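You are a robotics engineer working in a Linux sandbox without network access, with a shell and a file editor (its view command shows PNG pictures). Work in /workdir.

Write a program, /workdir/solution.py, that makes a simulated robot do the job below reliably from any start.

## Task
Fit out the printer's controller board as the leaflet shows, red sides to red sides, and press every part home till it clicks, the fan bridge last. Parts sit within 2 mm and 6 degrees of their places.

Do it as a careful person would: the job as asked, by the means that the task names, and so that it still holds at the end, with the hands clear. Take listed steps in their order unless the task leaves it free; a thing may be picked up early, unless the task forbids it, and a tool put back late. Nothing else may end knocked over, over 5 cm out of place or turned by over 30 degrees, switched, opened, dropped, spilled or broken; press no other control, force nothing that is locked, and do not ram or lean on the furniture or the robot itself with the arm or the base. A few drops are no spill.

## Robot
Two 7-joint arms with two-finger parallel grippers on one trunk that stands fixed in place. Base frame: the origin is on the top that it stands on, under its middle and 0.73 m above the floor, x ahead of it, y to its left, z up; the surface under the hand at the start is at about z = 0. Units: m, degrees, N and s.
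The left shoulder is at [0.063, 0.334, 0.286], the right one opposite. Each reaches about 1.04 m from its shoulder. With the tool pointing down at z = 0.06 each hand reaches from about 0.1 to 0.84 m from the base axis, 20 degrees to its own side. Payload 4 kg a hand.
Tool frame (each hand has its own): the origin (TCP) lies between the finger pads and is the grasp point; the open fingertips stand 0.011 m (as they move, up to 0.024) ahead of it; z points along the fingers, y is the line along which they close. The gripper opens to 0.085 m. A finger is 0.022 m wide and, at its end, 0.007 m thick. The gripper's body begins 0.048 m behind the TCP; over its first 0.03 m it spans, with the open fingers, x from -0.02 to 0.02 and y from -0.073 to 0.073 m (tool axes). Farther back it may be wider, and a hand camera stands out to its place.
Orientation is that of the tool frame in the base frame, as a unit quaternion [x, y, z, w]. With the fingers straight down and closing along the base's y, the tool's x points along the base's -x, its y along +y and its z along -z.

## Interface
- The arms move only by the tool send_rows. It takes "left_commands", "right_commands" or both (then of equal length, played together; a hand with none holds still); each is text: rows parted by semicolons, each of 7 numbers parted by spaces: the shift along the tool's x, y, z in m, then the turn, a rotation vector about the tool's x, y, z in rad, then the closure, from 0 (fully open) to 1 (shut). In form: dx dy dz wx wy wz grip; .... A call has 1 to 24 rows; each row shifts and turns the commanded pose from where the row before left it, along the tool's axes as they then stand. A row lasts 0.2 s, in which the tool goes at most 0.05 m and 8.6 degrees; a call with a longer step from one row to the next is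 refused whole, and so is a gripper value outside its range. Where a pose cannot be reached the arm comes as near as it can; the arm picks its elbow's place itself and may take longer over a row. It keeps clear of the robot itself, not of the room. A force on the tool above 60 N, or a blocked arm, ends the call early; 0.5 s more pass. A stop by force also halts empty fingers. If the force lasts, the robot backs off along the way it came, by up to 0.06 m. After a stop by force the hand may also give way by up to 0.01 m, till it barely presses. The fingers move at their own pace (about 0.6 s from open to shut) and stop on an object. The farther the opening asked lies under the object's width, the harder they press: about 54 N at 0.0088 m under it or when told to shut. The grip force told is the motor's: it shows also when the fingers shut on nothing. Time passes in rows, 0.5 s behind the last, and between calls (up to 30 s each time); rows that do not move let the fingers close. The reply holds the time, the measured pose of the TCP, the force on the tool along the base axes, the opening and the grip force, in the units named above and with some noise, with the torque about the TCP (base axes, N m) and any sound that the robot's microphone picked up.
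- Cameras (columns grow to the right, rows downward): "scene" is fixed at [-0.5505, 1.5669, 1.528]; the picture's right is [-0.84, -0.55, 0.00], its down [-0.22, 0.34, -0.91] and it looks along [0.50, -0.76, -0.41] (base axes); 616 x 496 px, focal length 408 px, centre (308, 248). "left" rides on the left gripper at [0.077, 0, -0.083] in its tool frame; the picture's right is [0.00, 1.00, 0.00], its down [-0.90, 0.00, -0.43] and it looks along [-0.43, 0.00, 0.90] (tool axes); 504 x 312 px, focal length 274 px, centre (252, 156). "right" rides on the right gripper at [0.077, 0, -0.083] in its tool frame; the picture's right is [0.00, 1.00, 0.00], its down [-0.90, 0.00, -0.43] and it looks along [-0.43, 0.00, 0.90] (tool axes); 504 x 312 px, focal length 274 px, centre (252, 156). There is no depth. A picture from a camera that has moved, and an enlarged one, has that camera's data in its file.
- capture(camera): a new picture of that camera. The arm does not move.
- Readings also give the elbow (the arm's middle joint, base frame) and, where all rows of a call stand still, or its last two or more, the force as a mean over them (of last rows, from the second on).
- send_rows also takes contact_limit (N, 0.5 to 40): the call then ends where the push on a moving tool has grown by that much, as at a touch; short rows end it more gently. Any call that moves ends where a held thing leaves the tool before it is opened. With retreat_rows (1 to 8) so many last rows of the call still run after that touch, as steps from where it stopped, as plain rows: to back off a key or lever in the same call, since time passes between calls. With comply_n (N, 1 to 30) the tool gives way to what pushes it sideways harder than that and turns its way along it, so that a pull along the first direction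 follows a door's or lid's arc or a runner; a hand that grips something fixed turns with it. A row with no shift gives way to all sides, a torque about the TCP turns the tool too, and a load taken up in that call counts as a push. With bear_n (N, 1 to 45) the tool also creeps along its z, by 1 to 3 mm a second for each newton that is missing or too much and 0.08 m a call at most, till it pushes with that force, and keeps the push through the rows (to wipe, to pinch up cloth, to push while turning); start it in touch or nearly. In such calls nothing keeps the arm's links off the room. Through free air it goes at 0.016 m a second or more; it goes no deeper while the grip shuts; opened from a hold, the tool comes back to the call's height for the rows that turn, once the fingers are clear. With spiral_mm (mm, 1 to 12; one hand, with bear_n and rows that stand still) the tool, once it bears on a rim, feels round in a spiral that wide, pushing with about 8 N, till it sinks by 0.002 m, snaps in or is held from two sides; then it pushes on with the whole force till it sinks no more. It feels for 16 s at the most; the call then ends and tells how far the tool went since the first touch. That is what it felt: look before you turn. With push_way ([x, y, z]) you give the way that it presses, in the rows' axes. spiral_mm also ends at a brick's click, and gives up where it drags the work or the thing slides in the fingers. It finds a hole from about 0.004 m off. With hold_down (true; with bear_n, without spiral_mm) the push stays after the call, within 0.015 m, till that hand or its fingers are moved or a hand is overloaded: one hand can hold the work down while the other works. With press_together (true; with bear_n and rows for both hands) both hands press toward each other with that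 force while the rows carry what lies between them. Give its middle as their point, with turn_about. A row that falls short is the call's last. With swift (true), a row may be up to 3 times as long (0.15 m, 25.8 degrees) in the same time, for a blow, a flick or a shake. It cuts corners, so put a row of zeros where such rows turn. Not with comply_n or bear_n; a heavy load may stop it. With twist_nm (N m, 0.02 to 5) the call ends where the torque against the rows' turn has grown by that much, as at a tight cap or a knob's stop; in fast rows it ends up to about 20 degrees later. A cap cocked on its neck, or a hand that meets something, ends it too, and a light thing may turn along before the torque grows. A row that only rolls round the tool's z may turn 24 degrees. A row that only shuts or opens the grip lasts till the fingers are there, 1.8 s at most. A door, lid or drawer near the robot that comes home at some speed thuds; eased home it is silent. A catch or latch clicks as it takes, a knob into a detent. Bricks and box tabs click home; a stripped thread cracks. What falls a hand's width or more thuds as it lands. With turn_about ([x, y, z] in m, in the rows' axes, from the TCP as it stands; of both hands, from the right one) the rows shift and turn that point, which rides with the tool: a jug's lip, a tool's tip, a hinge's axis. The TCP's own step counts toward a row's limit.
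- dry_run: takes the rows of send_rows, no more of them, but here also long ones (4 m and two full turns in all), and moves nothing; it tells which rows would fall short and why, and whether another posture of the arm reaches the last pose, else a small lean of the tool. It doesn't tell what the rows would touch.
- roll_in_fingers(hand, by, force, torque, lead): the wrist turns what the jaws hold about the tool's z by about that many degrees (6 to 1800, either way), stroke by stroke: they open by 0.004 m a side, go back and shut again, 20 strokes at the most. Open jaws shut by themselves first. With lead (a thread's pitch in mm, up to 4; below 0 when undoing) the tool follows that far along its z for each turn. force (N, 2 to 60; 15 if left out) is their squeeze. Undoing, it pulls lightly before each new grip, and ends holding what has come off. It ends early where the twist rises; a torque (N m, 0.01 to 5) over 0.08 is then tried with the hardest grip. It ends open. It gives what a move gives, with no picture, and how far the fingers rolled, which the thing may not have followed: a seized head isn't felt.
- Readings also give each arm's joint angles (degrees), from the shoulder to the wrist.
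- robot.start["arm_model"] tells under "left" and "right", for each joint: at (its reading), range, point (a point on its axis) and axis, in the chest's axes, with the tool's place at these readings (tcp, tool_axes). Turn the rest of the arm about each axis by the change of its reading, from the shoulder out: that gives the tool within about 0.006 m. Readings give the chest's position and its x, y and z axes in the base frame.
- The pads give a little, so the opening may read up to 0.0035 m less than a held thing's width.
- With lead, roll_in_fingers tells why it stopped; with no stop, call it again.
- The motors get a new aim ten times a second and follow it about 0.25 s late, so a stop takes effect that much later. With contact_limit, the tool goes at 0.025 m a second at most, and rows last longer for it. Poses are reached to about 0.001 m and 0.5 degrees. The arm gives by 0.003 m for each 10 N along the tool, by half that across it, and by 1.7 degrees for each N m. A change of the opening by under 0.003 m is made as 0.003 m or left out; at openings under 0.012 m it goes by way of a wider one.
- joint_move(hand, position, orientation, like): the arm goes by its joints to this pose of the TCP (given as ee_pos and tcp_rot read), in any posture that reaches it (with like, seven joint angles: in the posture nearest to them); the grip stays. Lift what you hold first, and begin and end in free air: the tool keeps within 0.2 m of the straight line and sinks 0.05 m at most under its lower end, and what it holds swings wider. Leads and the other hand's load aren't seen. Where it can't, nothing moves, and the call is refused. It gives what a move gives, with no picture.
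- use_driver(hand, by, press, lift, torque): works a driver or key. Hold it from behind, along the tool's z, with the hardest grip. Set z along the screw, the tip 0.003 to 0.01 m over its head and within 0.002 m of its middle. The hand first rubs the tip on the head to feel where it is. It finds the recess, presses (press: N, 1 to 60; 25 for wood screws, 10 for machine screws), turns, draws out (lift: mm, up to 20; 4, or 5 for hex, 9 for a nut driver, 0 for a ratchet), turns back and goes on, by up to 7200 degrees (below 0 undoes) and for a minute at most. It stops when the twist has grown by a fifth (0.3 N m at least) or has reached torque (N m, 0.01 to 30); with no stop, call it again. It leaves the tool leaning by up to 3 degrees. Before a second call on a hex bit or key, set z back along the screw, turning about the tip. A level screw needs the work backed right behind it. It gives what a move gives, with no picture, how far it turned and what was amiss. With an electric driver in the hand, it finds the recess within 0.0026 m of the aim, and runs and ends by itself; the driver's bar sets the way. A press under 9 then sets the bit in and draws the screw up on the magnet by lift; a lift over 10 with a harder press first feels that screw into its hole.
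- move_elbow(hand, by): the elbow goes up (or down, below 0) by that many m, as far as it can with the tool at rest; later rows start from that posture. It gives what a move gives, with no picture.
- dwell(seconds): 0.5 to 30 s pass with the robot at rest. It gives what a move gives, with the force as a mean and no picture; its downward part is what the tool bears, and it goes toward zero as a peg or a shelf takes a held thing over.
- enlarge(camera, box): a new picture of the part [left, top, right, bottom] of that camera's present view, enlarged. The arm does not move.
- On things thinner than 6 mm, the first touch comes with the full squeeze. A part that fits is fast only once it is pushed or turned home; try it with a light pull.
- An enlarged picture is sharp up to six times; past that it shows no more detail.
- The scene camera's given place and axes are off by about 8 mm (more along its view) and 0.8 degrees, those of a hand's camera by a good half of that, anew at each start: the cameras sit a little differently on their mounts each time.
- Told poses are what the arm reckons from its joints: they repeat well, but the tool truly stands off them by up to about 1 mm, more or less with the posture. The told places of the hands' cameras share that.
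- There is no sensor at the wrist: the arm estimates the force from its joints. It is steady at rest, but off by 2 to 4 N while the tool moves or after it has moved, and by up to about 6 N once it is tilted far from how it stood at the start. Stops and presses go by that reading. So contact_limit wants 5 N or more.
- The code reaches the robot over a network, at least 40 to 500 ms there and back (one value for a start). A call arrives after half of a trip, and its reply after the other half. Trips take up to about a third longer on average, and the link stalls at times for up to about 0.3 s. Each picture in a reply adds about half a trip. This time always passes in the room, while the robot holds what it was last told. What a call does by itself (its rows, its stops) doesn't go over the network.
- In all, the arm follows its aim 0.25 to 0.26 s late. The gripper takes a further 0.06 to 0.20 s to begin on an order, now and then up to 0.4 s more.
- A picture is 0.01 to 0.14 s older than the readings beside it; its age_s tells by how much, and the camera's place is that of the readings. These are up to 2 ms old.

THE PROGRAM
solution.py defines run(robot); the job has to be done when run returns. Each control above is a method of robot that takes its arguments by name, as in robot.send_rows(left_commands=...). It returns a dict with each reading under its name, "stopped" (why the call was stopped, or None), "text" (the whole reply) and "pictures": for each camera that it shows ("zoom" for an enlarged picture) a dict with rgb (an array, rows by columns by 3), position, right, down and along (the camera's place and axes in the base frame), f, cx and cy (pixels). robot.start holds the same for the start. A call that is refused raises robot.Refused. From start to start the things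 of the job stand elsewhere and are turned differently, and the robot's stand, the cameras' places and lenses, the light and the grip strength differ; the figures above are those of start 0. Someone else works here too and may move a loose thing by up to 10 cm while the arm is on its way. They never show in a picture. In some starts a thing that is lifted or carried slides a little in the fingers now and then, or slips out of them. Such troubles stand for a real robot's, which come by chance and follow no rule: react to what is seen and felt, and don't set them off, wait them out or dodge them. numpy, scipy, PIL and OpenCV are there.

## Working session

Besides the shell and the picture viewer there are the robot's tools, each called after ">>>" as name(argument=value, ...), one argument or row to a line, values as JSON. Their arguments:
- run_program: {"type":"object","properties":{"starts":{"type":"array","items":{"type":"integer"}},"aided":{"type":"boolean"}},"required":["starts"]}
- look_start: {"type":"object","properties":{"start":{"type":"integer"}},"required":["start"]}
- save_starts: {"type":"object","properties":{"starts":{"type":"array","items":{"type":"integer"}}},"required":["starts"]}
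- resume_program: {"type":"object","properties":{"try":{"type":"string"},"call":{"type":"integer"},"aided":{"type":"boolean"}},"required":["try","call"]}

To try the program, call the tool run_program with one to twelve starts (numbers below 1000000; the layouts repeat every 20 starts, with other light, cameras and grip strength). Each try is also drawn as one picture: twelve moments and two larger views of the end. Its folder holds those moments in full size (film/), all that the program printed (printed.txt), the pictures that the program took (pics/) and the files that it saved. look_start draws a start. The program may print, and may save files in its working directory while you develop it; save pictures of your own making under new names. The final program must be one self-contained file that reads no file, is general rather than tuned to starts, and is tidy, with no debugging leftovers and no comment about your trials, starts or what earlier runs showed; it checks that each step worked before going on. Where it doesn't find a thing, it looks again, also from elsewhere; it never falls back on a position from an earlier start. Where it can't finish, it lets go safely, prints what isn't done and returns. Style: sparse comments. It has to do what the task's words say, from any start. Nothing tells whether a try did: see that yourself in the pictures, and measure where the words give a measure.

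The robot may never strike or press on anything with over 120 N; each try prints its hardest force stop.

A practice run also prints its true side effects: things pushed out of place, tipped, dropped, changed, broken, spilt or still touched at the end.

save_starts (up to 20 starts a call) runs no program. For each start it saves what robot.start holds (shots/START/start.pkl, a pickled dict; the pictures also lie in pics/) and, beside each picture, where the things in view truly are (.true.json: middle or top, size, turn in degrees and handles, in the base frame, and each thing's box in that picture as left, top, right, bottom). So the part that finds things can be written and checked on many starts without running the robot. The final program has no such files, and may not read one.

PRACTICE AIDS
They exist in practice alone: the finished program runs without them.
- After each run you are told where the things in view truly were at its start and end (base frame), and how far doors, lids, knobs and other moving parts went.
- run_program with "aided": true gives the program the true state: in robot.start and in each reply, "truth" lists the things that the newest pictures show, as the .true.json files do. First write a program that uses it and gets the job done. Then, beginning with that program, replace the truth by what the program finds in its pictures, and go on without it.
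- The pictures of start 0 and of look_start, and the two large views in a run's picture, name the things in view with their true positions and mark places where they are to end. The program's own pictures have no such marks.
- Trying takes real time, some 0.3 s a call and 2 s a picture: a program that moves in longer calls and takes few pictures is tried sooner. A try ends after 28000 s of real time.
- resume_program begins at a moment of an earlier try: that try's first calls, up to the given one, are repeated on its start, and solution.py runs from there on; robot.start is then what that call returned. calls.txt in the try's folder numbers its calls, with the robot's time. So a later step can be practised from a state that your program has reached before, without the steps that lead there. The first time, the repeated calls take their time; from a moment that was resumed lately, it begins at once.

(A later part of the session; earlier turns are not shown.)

View /workdir/pics/v.png

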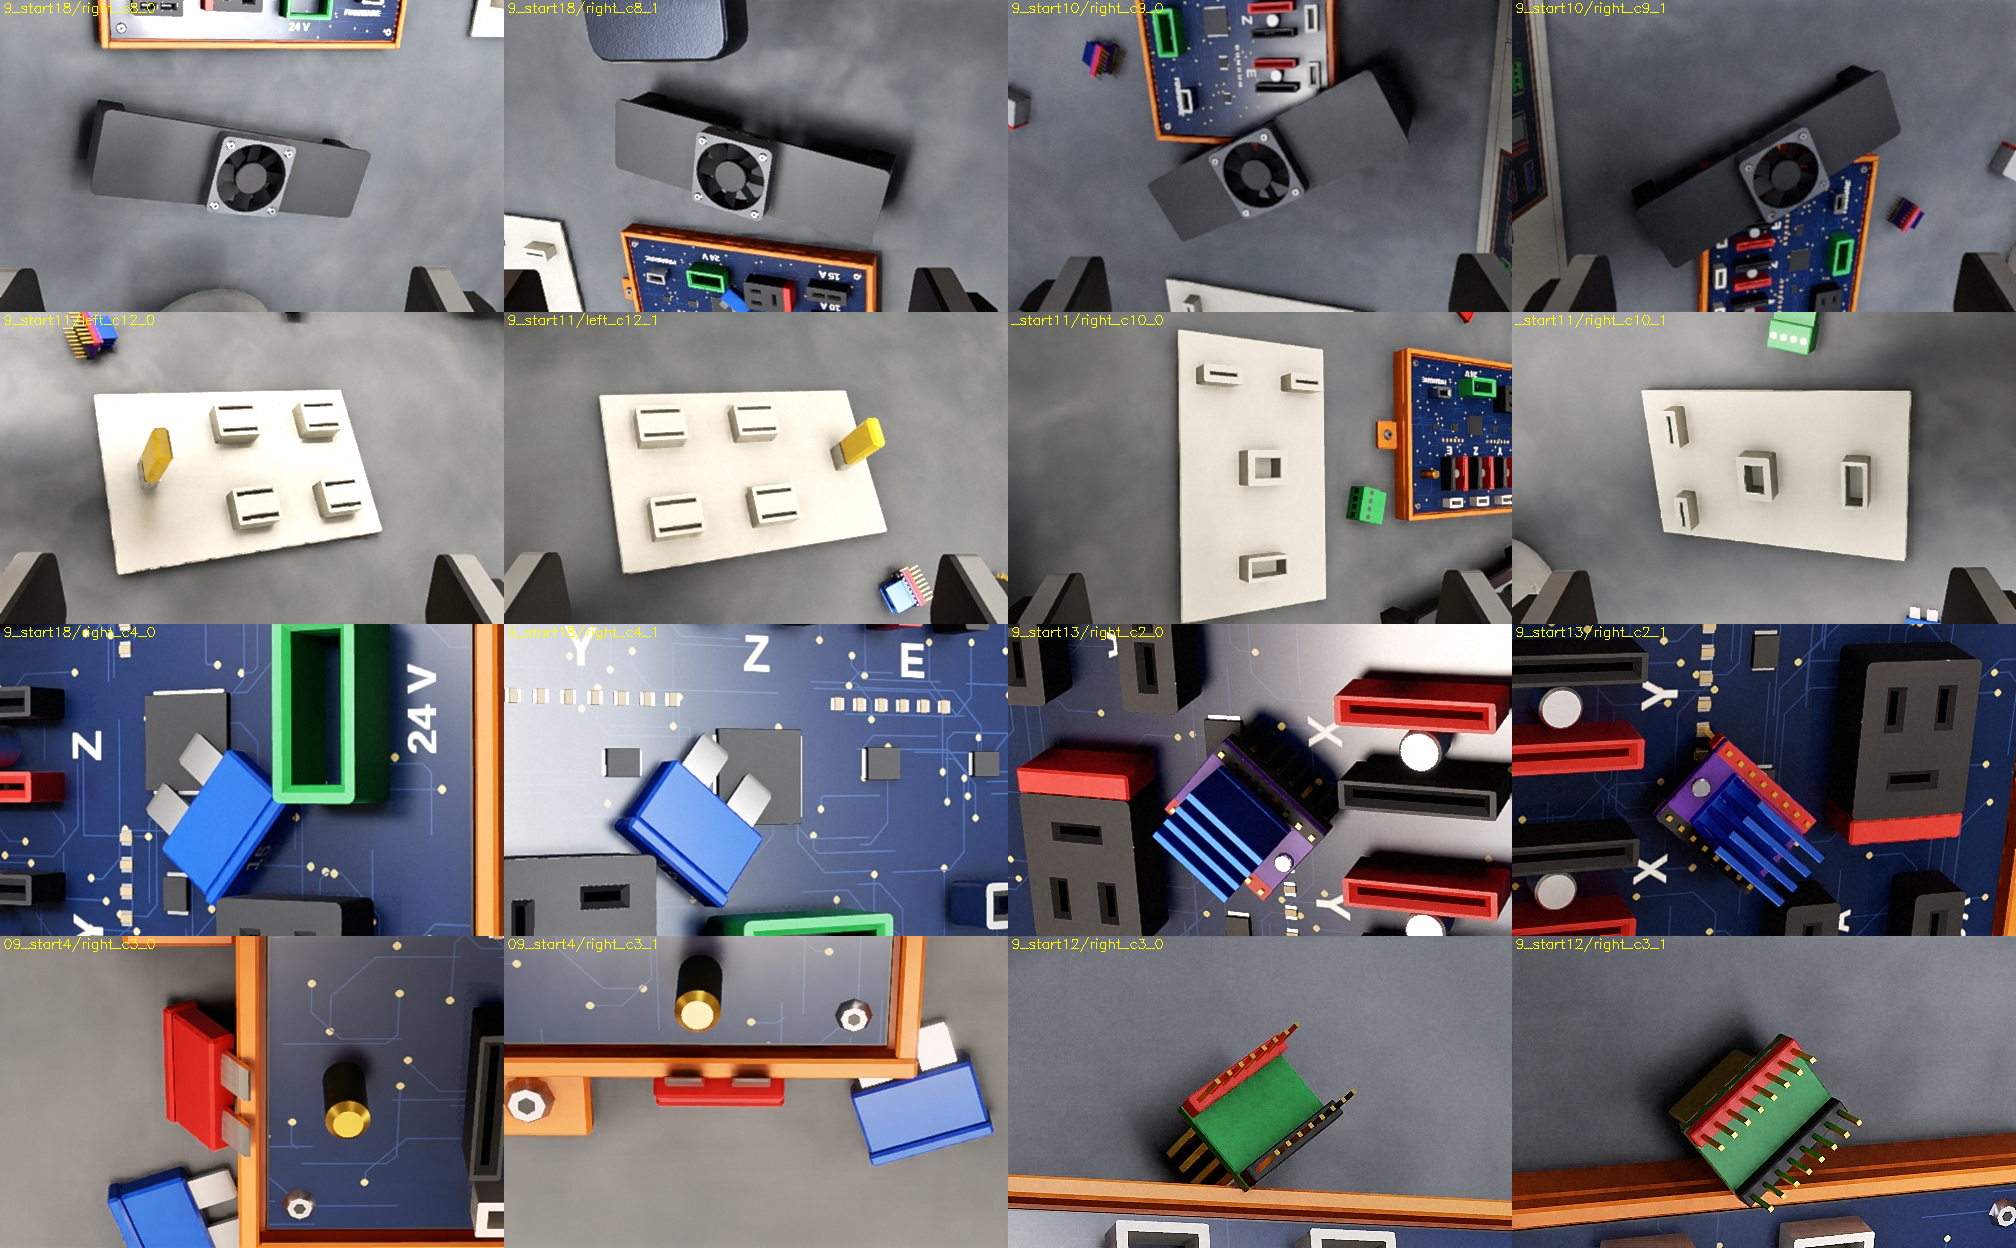

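```bash
cd /workdir && ls && ls dev && wc -l dev/*.py && cat dev/a_geom.py dev/b_model.py
```

```text
dev
pics
runs
shots
solution.py
start0
a_geom.py
b_model.py
base.py
board.pkl
c_arm.py
f_motion.py
k0.py
kin0.py
mos.py
off.py
pk.py
t1.py
t2.py
t3.py
t4.py
tmp_collect.py
   56 dev/a_geom.py
   59 dev/b_model.py
   46 dev/base.py
  123 dev/c_arm.py
  187 dev/f_motion.py
   18 dev/k0.py
   58 dev/kin0.py
   14 dev/mos.py
  114 dev/off.py
    6 dev/pk.py
   30 dev/t1.py
   25 dev/t2.py
   12 dev/t3.py
   10 dev/t4.py
   79 dev/tmp_collect.py
  837 total
import itertools

import cv2
import numpy as np
from scipy.optimize import least_squares
from scipy.spatial.transform import Rotation

MM = 0.001
UP = np.array([0.0, 0.0, 1.0])


# ---------------------------------------------------------------- poses (4 x 4 matrices)

def pose(p=(0, 0, 0), R=np.eye(3)):
    T = np.eye(4)
    T[:3, :3], T[:3, 3] = R, p
    return T


def turn(axis, degrees):
    return Rotation.from_rotvec(np.radians(degrees) * unit(axis)).as_matrix()


def twist(v):
    return pose(v[:3], Rotation.from_rotvec(v[3:]).as_matrix())


def untwist(T):
    return np.r_[T[:3, 3], Rotation.from_matrix(T[:3, :3]).as_rotvec()]


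def inv(T):
    return pose(-T[:3, :3].T @ T[:3, 3], T[:3, :3].T)


def apply(T, points):
    return np.asarray(points) @ T[:3, :3].T + T[:3, 3]


def shifted(T, d):
    return pose(T[:3, 3] + d, T[:3, :3])


def unit(v):
    v = np.asarray(v, float)
    return v / np.maximum(np.linalg.norm(v, axis=-1, keepdims=True), 1e-12)


def angle(A, B):
    return np.degrees(np.arccos(np.clip((np.trace(A[:3, :3].T @ B[:3, :3]) - 1) / 2, -1, 1)))


def gap(A, B):
    return np.linalg.norm(A[:3, 3] - B[:3, 3])


# ---------------------------------------------------------------- shapes made of boxes

CORNERS = np.array(list(itertools.product((-1, 1), repeat=3)), float)


class Shape:
    """Boxes given in mm as (colour, x0, x1, y0, y1, z0, z1, chamfer)."""

    def __init__(self, boxes, spacing=1.0, blank=()):
        self.colours = [b[0] for b in boxes]
        table = np.array([b[1:] for b in boxes], float) * MM
        self.lo, self.hi, self.chamfer = table[:, 0:6:2], table[:, 1:6:2], table[:, 6]
        self.corners = ((self.lo + self.hi)[:, None] / 2 + (self.hi - self.lo)[:, None] / 2 * CORNERS).reshape(-1, 3)
        self.middle = (self.lo.min(0) + self.hi.max(0)) / 2
        self.radius = np.linalg.norm(self.corners - self.middle, axis=1).max()
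        samples = [s for i in range(len(boxes)) if self.colours[i] not in blank for s in self.edges(i, spacing * MM)]
        if samples:
            self.points, self.tangents, self.first, self.second, self.owner, self.sharp = map(np.concatenate, zip(*samples))

    def edges(self, i, spacing):
        lo, hi, c, axes = self.lo[i], self.hi[i], self.chamfer[i], np.eye(3)
        for k, sa, sb in itertools.product(range(3), (-1, 1), (-1, 1)):
            a, b = (k + 1) % 3, (k + 2) % 3
            length = hi[k] - lo[k] - 2 * c
            n = int(length / spacing + 0.3)
            if n < 1:
                continue
            X = np.empty((n, 3))
            X[:, k] = lo[k] + c + (np.arange(n) + 0.5) / n * length
            X[:, a], X[:, b] = (hi if sa > 0 else lo)[a], (hi if sb > 0 else lo)[b]
            na, nb = sa * axes[a], sb * axes[b]
            lines = [(X - c * nb, na, unit(na + nb)), (X - c * na, nb, unit(na + nb))] if c else [(X, na, nb)]
            for P, n1, n2 in lines:
                yield (P, *(np.tile(v, (n, 1)) for v in (axes[k], n1, n2)), np.full(n, i), np.full(n, c == 0))

    def cast(self, origin, rays):
        """Ray parameter at which each ray enters each box, inf for a miss."""
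        step = 1 / np.where(np.abs(rays) < 1e-9, 1e-9, rays).astype(np.float32)
        lo, hi = (self.lo - origin).astype(np.float32), (self.hi - origin).astype(np.float32)
        near, far = np.float32(0), np.float32(np.inf)
        for k in range(3):
            a, b = lo[:, k, None] * step[:, k], hi[:, k, None] * step[:, k]
            near, far = np.maximum(near, np.minimum(a, b)), np.minimum(far, np.maximum(a, b))
        return np.where(near < far, near, np.inf)

    def outline(self, eye):
        """Indices of the edge samples that can be seen from a point."""
        rays = self.points - eye
        front1, front2 = (rays * self.first).sum(1) < 0, (rays * self.second).sum(1) < 0
        index = np.flatnonzero((front1 != front2) | (front1 & self.sharp))
        hits = self.cast(eye, rays[index])
        hits[self.owner[index], np.arange(len(index))] = np.inf
        return index[hits.min(0) > 1 - 0.15 * MM / np.linalg.norm(rays[index], axis=1)]

    def distance(self, points):
        d = np.maximum(self.lo[:, None] - points, points - self.hi[:, None])
        return (np.linalg.norm(np.maximum(d, 0), axis=2) + np.minimum(d.max(2), 0)).min(0)
```

```bash
cd /workdir && cat dev/c_arm.py dev/f_motion.py
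```

```text
# ---------------------------------------------------------------- arm and gripper geometry

HANDS = ("left", "right")
OTHER = {"left": "right", "right": "left"}
SIDE = {"left": 1.0, "right": -1.0}
JOINT_SIGN = {"left": np.array([-1.0, 1, 1, 1, 1, 1, 1]), "right": np.array([1.0, 1, -1, 1, -1, 1, -1])}
LINKS = np.array([[0, 5.4, 128.3], [0, 6.4, 210.4], [0, -6.4, 210.4], [0, -6.4, 208.4], [0, -0.2, 106], [0, 0, 167.4], [0, 0, 142.1]]) * MM
JOINT_MAX = np.radians([175, 126, 175, 145, 175, 117, 175])
JOINT_MIN = np.radians([-175, -126, -175, 2, -175, -117, -175])
JOINT_COST = np.array([1, 1, 0.8, 1, 0.4, 0.4, 0.25])
UPPER_ARM, FOREARM, HAND_LENGTH = 0.4208, 0.3144, 0.3095
FULL_OPENING = 0.0851
DOWN = np.diag([-1.0, 1.0, -1.0])
CAMERA = pose((0.077, 0, -0.083), turn((0, 1, 0), -25.55) @ turn(UP, 90))


def axis_turns(a, k):
    i, j = (k + 1) % 3, (k + 2) % 3
    R = np.zeros(a.shape + (3, 3))
    R[..., i, i] = R[..., j, j] = np.cos(a)
    R[..., j, i], R[..., i, j], R[..., k, k] = np.sin(a), -np.sin(a), 1
    return R


def forward(hand, q):
    """Joint places (the last one is the TCP) and tool axes for rows of joint angles."""
    q = np.atleast_2d(q) * JOINT_SIGN[hand]
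    places, R = [np.tile([0.06, 0.33 * SIDE[hand], 0.1575], (len(q), 1))], np.eye(3)
    for i in range(7):
        R = R @ axis_turns(q[:, i], 1 if i % 2 else 2)
        places.append(places[-1] + R @ (LINKS[i] * [1, SIDE[hand], 1]))
    return np.stack(places, 1), R * [-1, -1, 1]


SWIVEL, SHOULDER_FLIP, WRIST_FLIP = np.array(list(itertools.product(np.radians([0, -15, 15, -30, 30, -50, 50, -70, 70]), (1, -1), (1, -1)))).T


def postures(hand, T):
    """Joint angles for a fixed set of elbow swivels and branches, with each one's room to the joint ends."""
    R, aim = T[:3, :3], np.tile(T[:3, 3], (len(SWIVEL), 1))
    for _ in range(3):
        reach = aim - HAND_LENGTH * R[:, 2] - [0.06, 0.33 * SIDE[hand], 0.2858]
        length = np.clip(np.linalg.norm(reach, axis=1), 0.15, 0.733)[:, None]
        u = unit(reach)
        v = unit(UP - u[:, 2:] * u)
        ahead = (length ** 2 + UPPER_ARM ** 2 - FOREARM ** 2) / (2 * length)
        elbow = ahead * u + np.sqrt(UPPER_ARM ** 2 - ahead ** 2) * (np.cos(SWIVEL)[:, None] * v + np.sin(SWIVEL)[:, None] * np.cross(u, v))
        q1, q2 = np.arctan2(SHOULDER_FLIP * elbow[:, 1], SHOULDER_FLIP * elbow[:, 0]), SHOULDER_FLIP * np.arccos(elbow[:, 2] / UPPER_ARM)
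        M = axis_turns(q1, 2) @ axis_turns(q2, 1)
        fore = unit(np.einsum("nji,nj->ni", M, length * u - elbow))
        q3, q4 = np.arctan2(fore[:, 1], fore[:, 0]), np.arccos(fore[:, 2])
        W = (M @ axis_turns(q3, 2) @ axis_turns(q4, 1)).transpose(0, 2, 1) @ (R * [-1, -1, 1])
        s = WRIST_FLIP
        q = np.stack([q1, q2, q3, q4, np.arctan2(s * W[:, 1, 2], s * W[:, 0, 2]), s * np.arccos(np.clip(W[:, 2, 2], -1, 1)),
                      np.arctan2(s * W[:, 2, 1], -s * W[:, 2, 0])], 1) * JOINT_SIGN[hand]
        miss = T[:3, 3] - forward(hand, q)[0][:, -1]
        aim = aim + miss
    room = np.minimum(q - JOINT_MIN, JOINT_MAX - q)
    room[:, 3] = np.minimum(2 * (JOINT_MAX[3] - q[:, 3]), q[:, 3] - np.radians(12))
    room[:, 5] = np.minimum(room[:, 5], np.abs(q[:, 5]))
    return q, np.where(np.linalg.norm(miss, axis=1) < 0.003, np.degrees(room.min(1)), -1)


def tip_reach(opening):
    """How far the fingertips stand ahead of the TCP."""
    return np.sqrt(0.0571 ** 2 - (opening / 2 - 0.0049) ** 2) - 0.0325


def hand_balls(opening):
    """Balls (x, y, z, radius) that cover the gripper behind its pads, its camera and the wrist."""
    w, tip = opening / 2, tip_reach(opening)
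    knuckle = 0.052 + 0.2 * w
    half = [(0, w + 0.014, tip - 0.036, 0.014), (0, (w + 0.016 + knuckle) / 2, tip / 2 - 0.055, 0.016), (0, knuckle, -0.066, 0.015),
            (0, 0.025, -0.07, 0.028), (0.055, 0.025, -0.165, 0.024)]
    middle = [(0, 0, -0.105, 0.04), (0, 0, -0.14, 0.044), (0.08, 0, -0.098, 0.025), (0.05, 0, -0.11, 0.02)]
    return np.array(half + [(x, -y, z, r) for x, y, z, r in half] + middle)


def finger_points(opening):
    """Points on the two pads and the links right behind them."""
    pad = itertools.product(np.linspace(-11, 11, 7), (0, 3.5, 7), (0, -4, -8, -13, -19, -26))
    link = [(x, y, z) for x in (-7, 0, 7) for y, z in ((10, -8), (12.5, -13), (14, -19), (17, -26))]
    P = np.array(list(pad) + link) * MM + [0, opening / 2, tip_reach(opening)]
    return np.r_[P, P * [1, -1, 1]]


def finger_shape(opening):
    w, tip = opening / 2 / MM, tip_reach(opening) / MM
    half = [(-11, 11, w, w + 7, tip - 37.5, tip), (-7, 7, w + 7, w + 14, tip - 50, tip - 7), (-19, 19, w + 2, w + 30, -55, tip - 38)]
    boxes = [("dark", *b, 0) for b in half] + [("dark", x0, x1, -y1, -y0, z0, z1, 0) for x0, x1, y0, y1, z0, z1 in half]
    return Shape(boxes + [("dark", -22, 22, -70, 70, -140, -48, 0)], blank=("dark",))


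def chain(a, b, count, radius):
    t = np.linspace(0, 1, count)[:, None]
    P = np.asarray(a, float)[..., None, :] * (1 - t) + np.asarray(b, float)[..., None, :] * t
    return np.concatenate([P, np.full(P.shape[:-1] + (1,), radius)], -1)


def arm_balls(hand, q, opening, load=0.0):
    """Balls of upper arm (first 7), forearm (next 6), wrist and hand for rows of joint angles."""
    P, R = forward(hand, q)
    w, tip = opening / 2, tip_reach(opening)
    local = np.r_[hand_balls(opening), [(0, s * (w + 0.004), tip - 0.012, 0.014) for s in (-1, 1)], [(0, 0, tip, load)]]
    held = np.concatenate([P[:, -1:] + local[:, :3] @ R.transpose(0, 2, 1), np.broadcast_to(local[:, 3:], (len(P), len(local), 1))], 2)
    return np.concatenate([chain(P[:, 1], P[:, 3], 7, 0.052), chain(P[:, 3], P[:, 5], 6, 0.048), chain(P[:, 5], P[:, 6], 4, 0.044)[:, 1:], held], 1)


TRUNK = np.r_[chain((0, 0, 0.01), (0, 0, 0.06), 3, 0.046), chain((0.06, 0, 0.105), (-0.07, 0, 0.105), 7, 0.029),
              chain((0, 0, 0.14), (-0.15, 0, 0.77), 24, 0.024), [(-0.11, 0, 0.83, 0.08)]]
COLUMNS = np.concatenate([chain((0.06, y, 0.01), (0.06, y, 0.29), 9, 0.051) for y in (0.33, -0.33)])


def ball_gap(a, b):
    return (np.linalg.norm(a[..., :, None, :3] - b[..., None, :, :3], axis=-1) - a[..., :, None, 3] - b[..., None, :, 3]).min((-1, -2))


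def view_pose(target, distance, azimuth=0.0, lean=0.0, roll=0.0):
    """Tool pose whose camera looks at a point from above, leaning toward an azimuth."""
    tilt = turn(turn(UP, azimuth) @ [0, 1, 0], lean)
    return pose(np.asarray(target) + distance * tilt[:, 2], tilt @ turn(UP, roll) @ np.array([[0.0, 1, 0], [1, 0, 0], [0, 0, -1]])) @ inv(CAMERA)


# ---------------------------------------------------------------- moving the arms

class Trouble(Exception):
    """A step did not work out; the caller looks again and retries."""


def rows_between(start, goal, closure, step=0.04, degrees=8.0):
    d = inv(start) @ goal
    spin = untwist(d)[3:]
    n = int(max(1, np.ceil(np.linalg.norm(d[:3, 3]) / step), np.ceil(np.degrees(np.linalg.norm(spin)) / degrees)))
    return [[*Rotation.from_rotvec(-spin * i / n).apply(d[:3, 3] / n), *spin / n, closure] for i in range(n)]


class Arms:
    """Both arms, their cameras, and the things that they have to keep clear of."""

    def __init__(self, robot):
        self.robot, self.reply = robot, robot.start
        self.closure = {h: 0.0 for h in HANDS}
        self.mount = {h: np.eye(4) for h in HANDS}
        self.load = {h: None for h in HANDS}
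        self.things = []
        self.sounds = []
        self.random = np.random.default_rng(0)

    def call(self, control, **arguments):
        self.reply = {**self.reply, **getattr(self.robot, control)(**arguments)}
        self.sounds += [line for line in self.reply["text"].splitlines() if line.startswith("sound")]
        return self.reply

    def tool(self, hand):
        return pose(self.reply[hand + "_ee_pos"], Rotation.from_quat(self.reply[hand + "_tcp_rot"]).as_matrix())

    def joints(self, hand):
        return np.radians(self.reply[hand + "_joint angles"])

    def opening(self, hand):
        return self.reply[hand + "_opening"]

    def force(self, hand):
        return np.array(self.reply[hand + "_wrist_force"])

    def send(self, hand, rows, **options):
        for i in range(0, len(rows), 24):
            text = "; ".join(" ".join(f"{v:.6f}" for v in row) for row in rows[i:i + 24])
            if self.call("send_rows", **{hand + "_commands": text}, **options)["stopped"]:
                break
        return self.reply["stopped"]

    def still(self, hand, count):
        return [[0, 0, 0, 0, 0, 0, self.closure[hand]]] * count

    def line(self, hand, goal, step=0.03, settle=2, **options):
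        """Straight move; gives the reason if it was stopped."""
        rows = rows_between(self.tool(hand), goal, self.closure[hand], step)
        return self.send(hand, rows + self.still(hand, settle), **options)

    def set_opening(self, hand, width):
        self.closure[hand] = float(np.clip(1 - width / FULL_OPENING, 0, 1))
        self.send(hand, self.still(hand, 3))

    def balls(self, hand, q=None, opening=None):
        q = self.joints(hand) if q is None else q
        opening = self.opening(hand) if opening is None else opening
        return arm_balls(hand, q, opening, 1.3 * self.load[hand].shape.radius if self.load[hand] else 0.0)

    def room_gap(self, balls, things):
        centres, radii = balls[..., :3].reshape(-1, 3), balls[..., 3].ravel()
        free = centres[:, 2] - radii
        for thing in things:
            local = apply(inv(thing.pose), centres)
            near = np.linalg.norm(local - thing.shape.middle, axis=1) - radii < thing.shape.radius + 0.05
            if near.any():
                free[near] = np.minimum(free[near], thing.shape.distance(local[near]) - radii[near])
        return free.reshape(balls.shape[:-1]).min(-1)

    def standing(self):
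        return [t for t in self.things if t.pose is not None and t not in self.load.values()]

    def own_gap(self, hand, balls):
        columns = COLUMNS[COLUMNS[:, 1] * SIDE[hand] < 0]
        return np.min([ball_gap(balls, np.r_[TRUNK, columns]), ball_gap(balls[:, 11:], COLUMNS), ball_gap(balls[:, 14:], balls[:, :5])], 0)

    def clearance(self, hand, q, opening=None, other=True):
        balls = self.balls(hand, q, opening)
        free = np.minimum(self.own_gap(hand, balls), self.room_gap(balls[:, 4:], self.standing()))
        return np.minimum(free, ball_gap(balls, self.balls(OTHER[hand])[0]) - 0.01) if other else free

    def choices(self, hand, goal, then=(), opening=None, other=True, margin=0.008):
        """Good postures at a goal from which the poses in 'then' can be reached too, the cheapest first."""
        q, room = postures(hand, goal)
        last = q
        for T in then:
            following, more = postures(hand, T)
            room = np.where(np.abs(following - last).max(1) < 1.3, np.minimum(room, more), -1)
            index = np.flatnonzero(room > 5)
            if len(index):
                room[index[self.own_gap(hand, self.balls(hand, following[index], opening)) < 0.004]] = -1
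            last = following
        index = np.flatnonzero(room > 5)
        if len(index):
            index = index[self.clearance(hand, q[index], opening, other) > margin]
        cost = np.abs(q - self.joints(hand)) @ JOINT_COST + 2.5 * np.abs(SWIVEL) + 15 / np.maximum(room, 1)
        return [(cost[i], q[i]) for i in sorted(index, key=lambda i: cost[i])]

    def path_clear(self, hand, a, b):
        t = np.linspace(0, 1, 3 + int(np.abs(b - a) @ JOINT_COST / 0.05))
        q = a + (b - a) * t[:, None]
        tcp = forward(hand, q)[0][:, -1]
        along = np.clip((tcp - tcp[0]) @ unit(tcp[-1] - tcp[0]), 0, np.linalg.norm(tcp[-1] - tcp[0]))
        stray = np.linalg.norm(tcp - tcp[0] - along[:, None] * unit(tcp[-1] - tcp[0]), axis=1).max()
        if stray > 0.17 or tcp[:, 2].min() < min(tcp[0, 2], tcp[-1, 2]) - 0.04:
            return False
        free = self.clearance(hand, q)
        travelled = np.abs(b - a) @ JOINT_COST * t
        needed = np.minimum(0.02, np.minimum(free[0] + 0.03 * travelled, free[-1] + 0.03 * travelled[::-1]) - 0.003)
        return bool((free >= needed).all())

    def route(self, hand, goal):
        """Joint waypoints from the present posture to a goal posture, or None."""
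        start = self.joints(hand)
        if self.path_clear(hand, start, goal):
            return [goal]
        outward, inward = [], []
        for trial in range(60):
            via = start + (goal - start) * self.random.uniform(0.1, 0.9) + self.random.normal(0, 0.05 + 0.01 * trial, 7)
            via[1] -= np.sign(via[1]) * self.random.uniform(0, 0.4)
            via = np.clip(via, JOINT_MIN + 0.15, JOINT_MAX - 0.1)
            if self.clearance(hand, via)[0] < 0.03:
                continue
            first, second = self.path_clear(hand, start, via), self.path_clear(hand, via, goal)
            if first and second:
                return [via, goal]
            for a, b in [(via, v) for v in inward[-3:] if first] + [(v, via) for v in outward[-3:] if second]:
                if self.path_clear(hand, a, b):
                    return [a, b, goal]
            outward += [via] * first
            inward += [via] * second
        return None

    def follow(self, hand, way, goal):
        for q in way:
            places, R = forward(hand, q)
            T = goal if q is way[-1] else pose(places[0, -1], R[0])
            self.call("joint_move", hand=hand, position=T[:3, 3].tolist(), like=np.degrees(q).tolist(),
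                      orientation=Rotation.from_matrix(T[:3, :3]).as_quat().tolist())
            if self.reply["stopped"]:
                raise Trouble(f"the {hand} arm was stopped: {self.reply['stopped']}")

    def travel(self, hand, goal, then=(), may_park=True):
        """Go to a pose through free air; the other arm makes way if it has to."""
        for _, q in self.choices(hand, goal, then)[:4]:
            way = self.route(hand, q)
            if way:
                try:
                    return self.follow(hand, way, goal)
                except self.robot.Refused as refusal:
                    debug("refused", refusal)
        if not may_park:
            raise Trouble(f"no way for the {hand} arm")
        self.park(OTHER[hand])
        self.travel(hand, goal, then, may_park=False)

    def park(self, hand):
        """Take a hand out to its own side, keeping its turn if it can."""
        spot = np.array([0.3, 0.55 * SIDE[hand], 0.33])
        if np.linalg.norm(self.tool(hand)[:3, 3] - spot) < 0.02:
            return
        goals = [pose(spot, turn(UP, a) @ DOWN) for a in range(0, 360, 45)]
        for goal in sorted(goals, key=lambda T: min([c for c, _ in self.choices(hand, T)], default=99))[:3]:
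            try:
                return self.travel(hand, goal, may_park=False)
            except Trouble:
                continue
        raise Trouble(f"the {hand} arm cannot make way")

    def picture(self, hand, point=None, size=None):
        """The whole view, or an enlargement in which a thing of that size at that point fits."""
        if point is None:
            return View(self, hand, self.call("capture", camera=hand)["pictures"][hand])
        x, y, z = apply(inv(self.tool(hand) @ CAMERA @ self.mount[hand]), point)
        half = PICTURE / 2 / np.clip(PICTURE[1] * z / (FOCAL * size), 1, 6)
        centre = np.clip(PICTURE / 2 + FOCAL * np.array([x, y]) / z, half, PICTURE - half)
        box = np.r_[centre - half, centre + half].tolist()
        return View(self, hand, self.call("enlarge", camera=hand, box=box)["pictures"]["zoom"])
```

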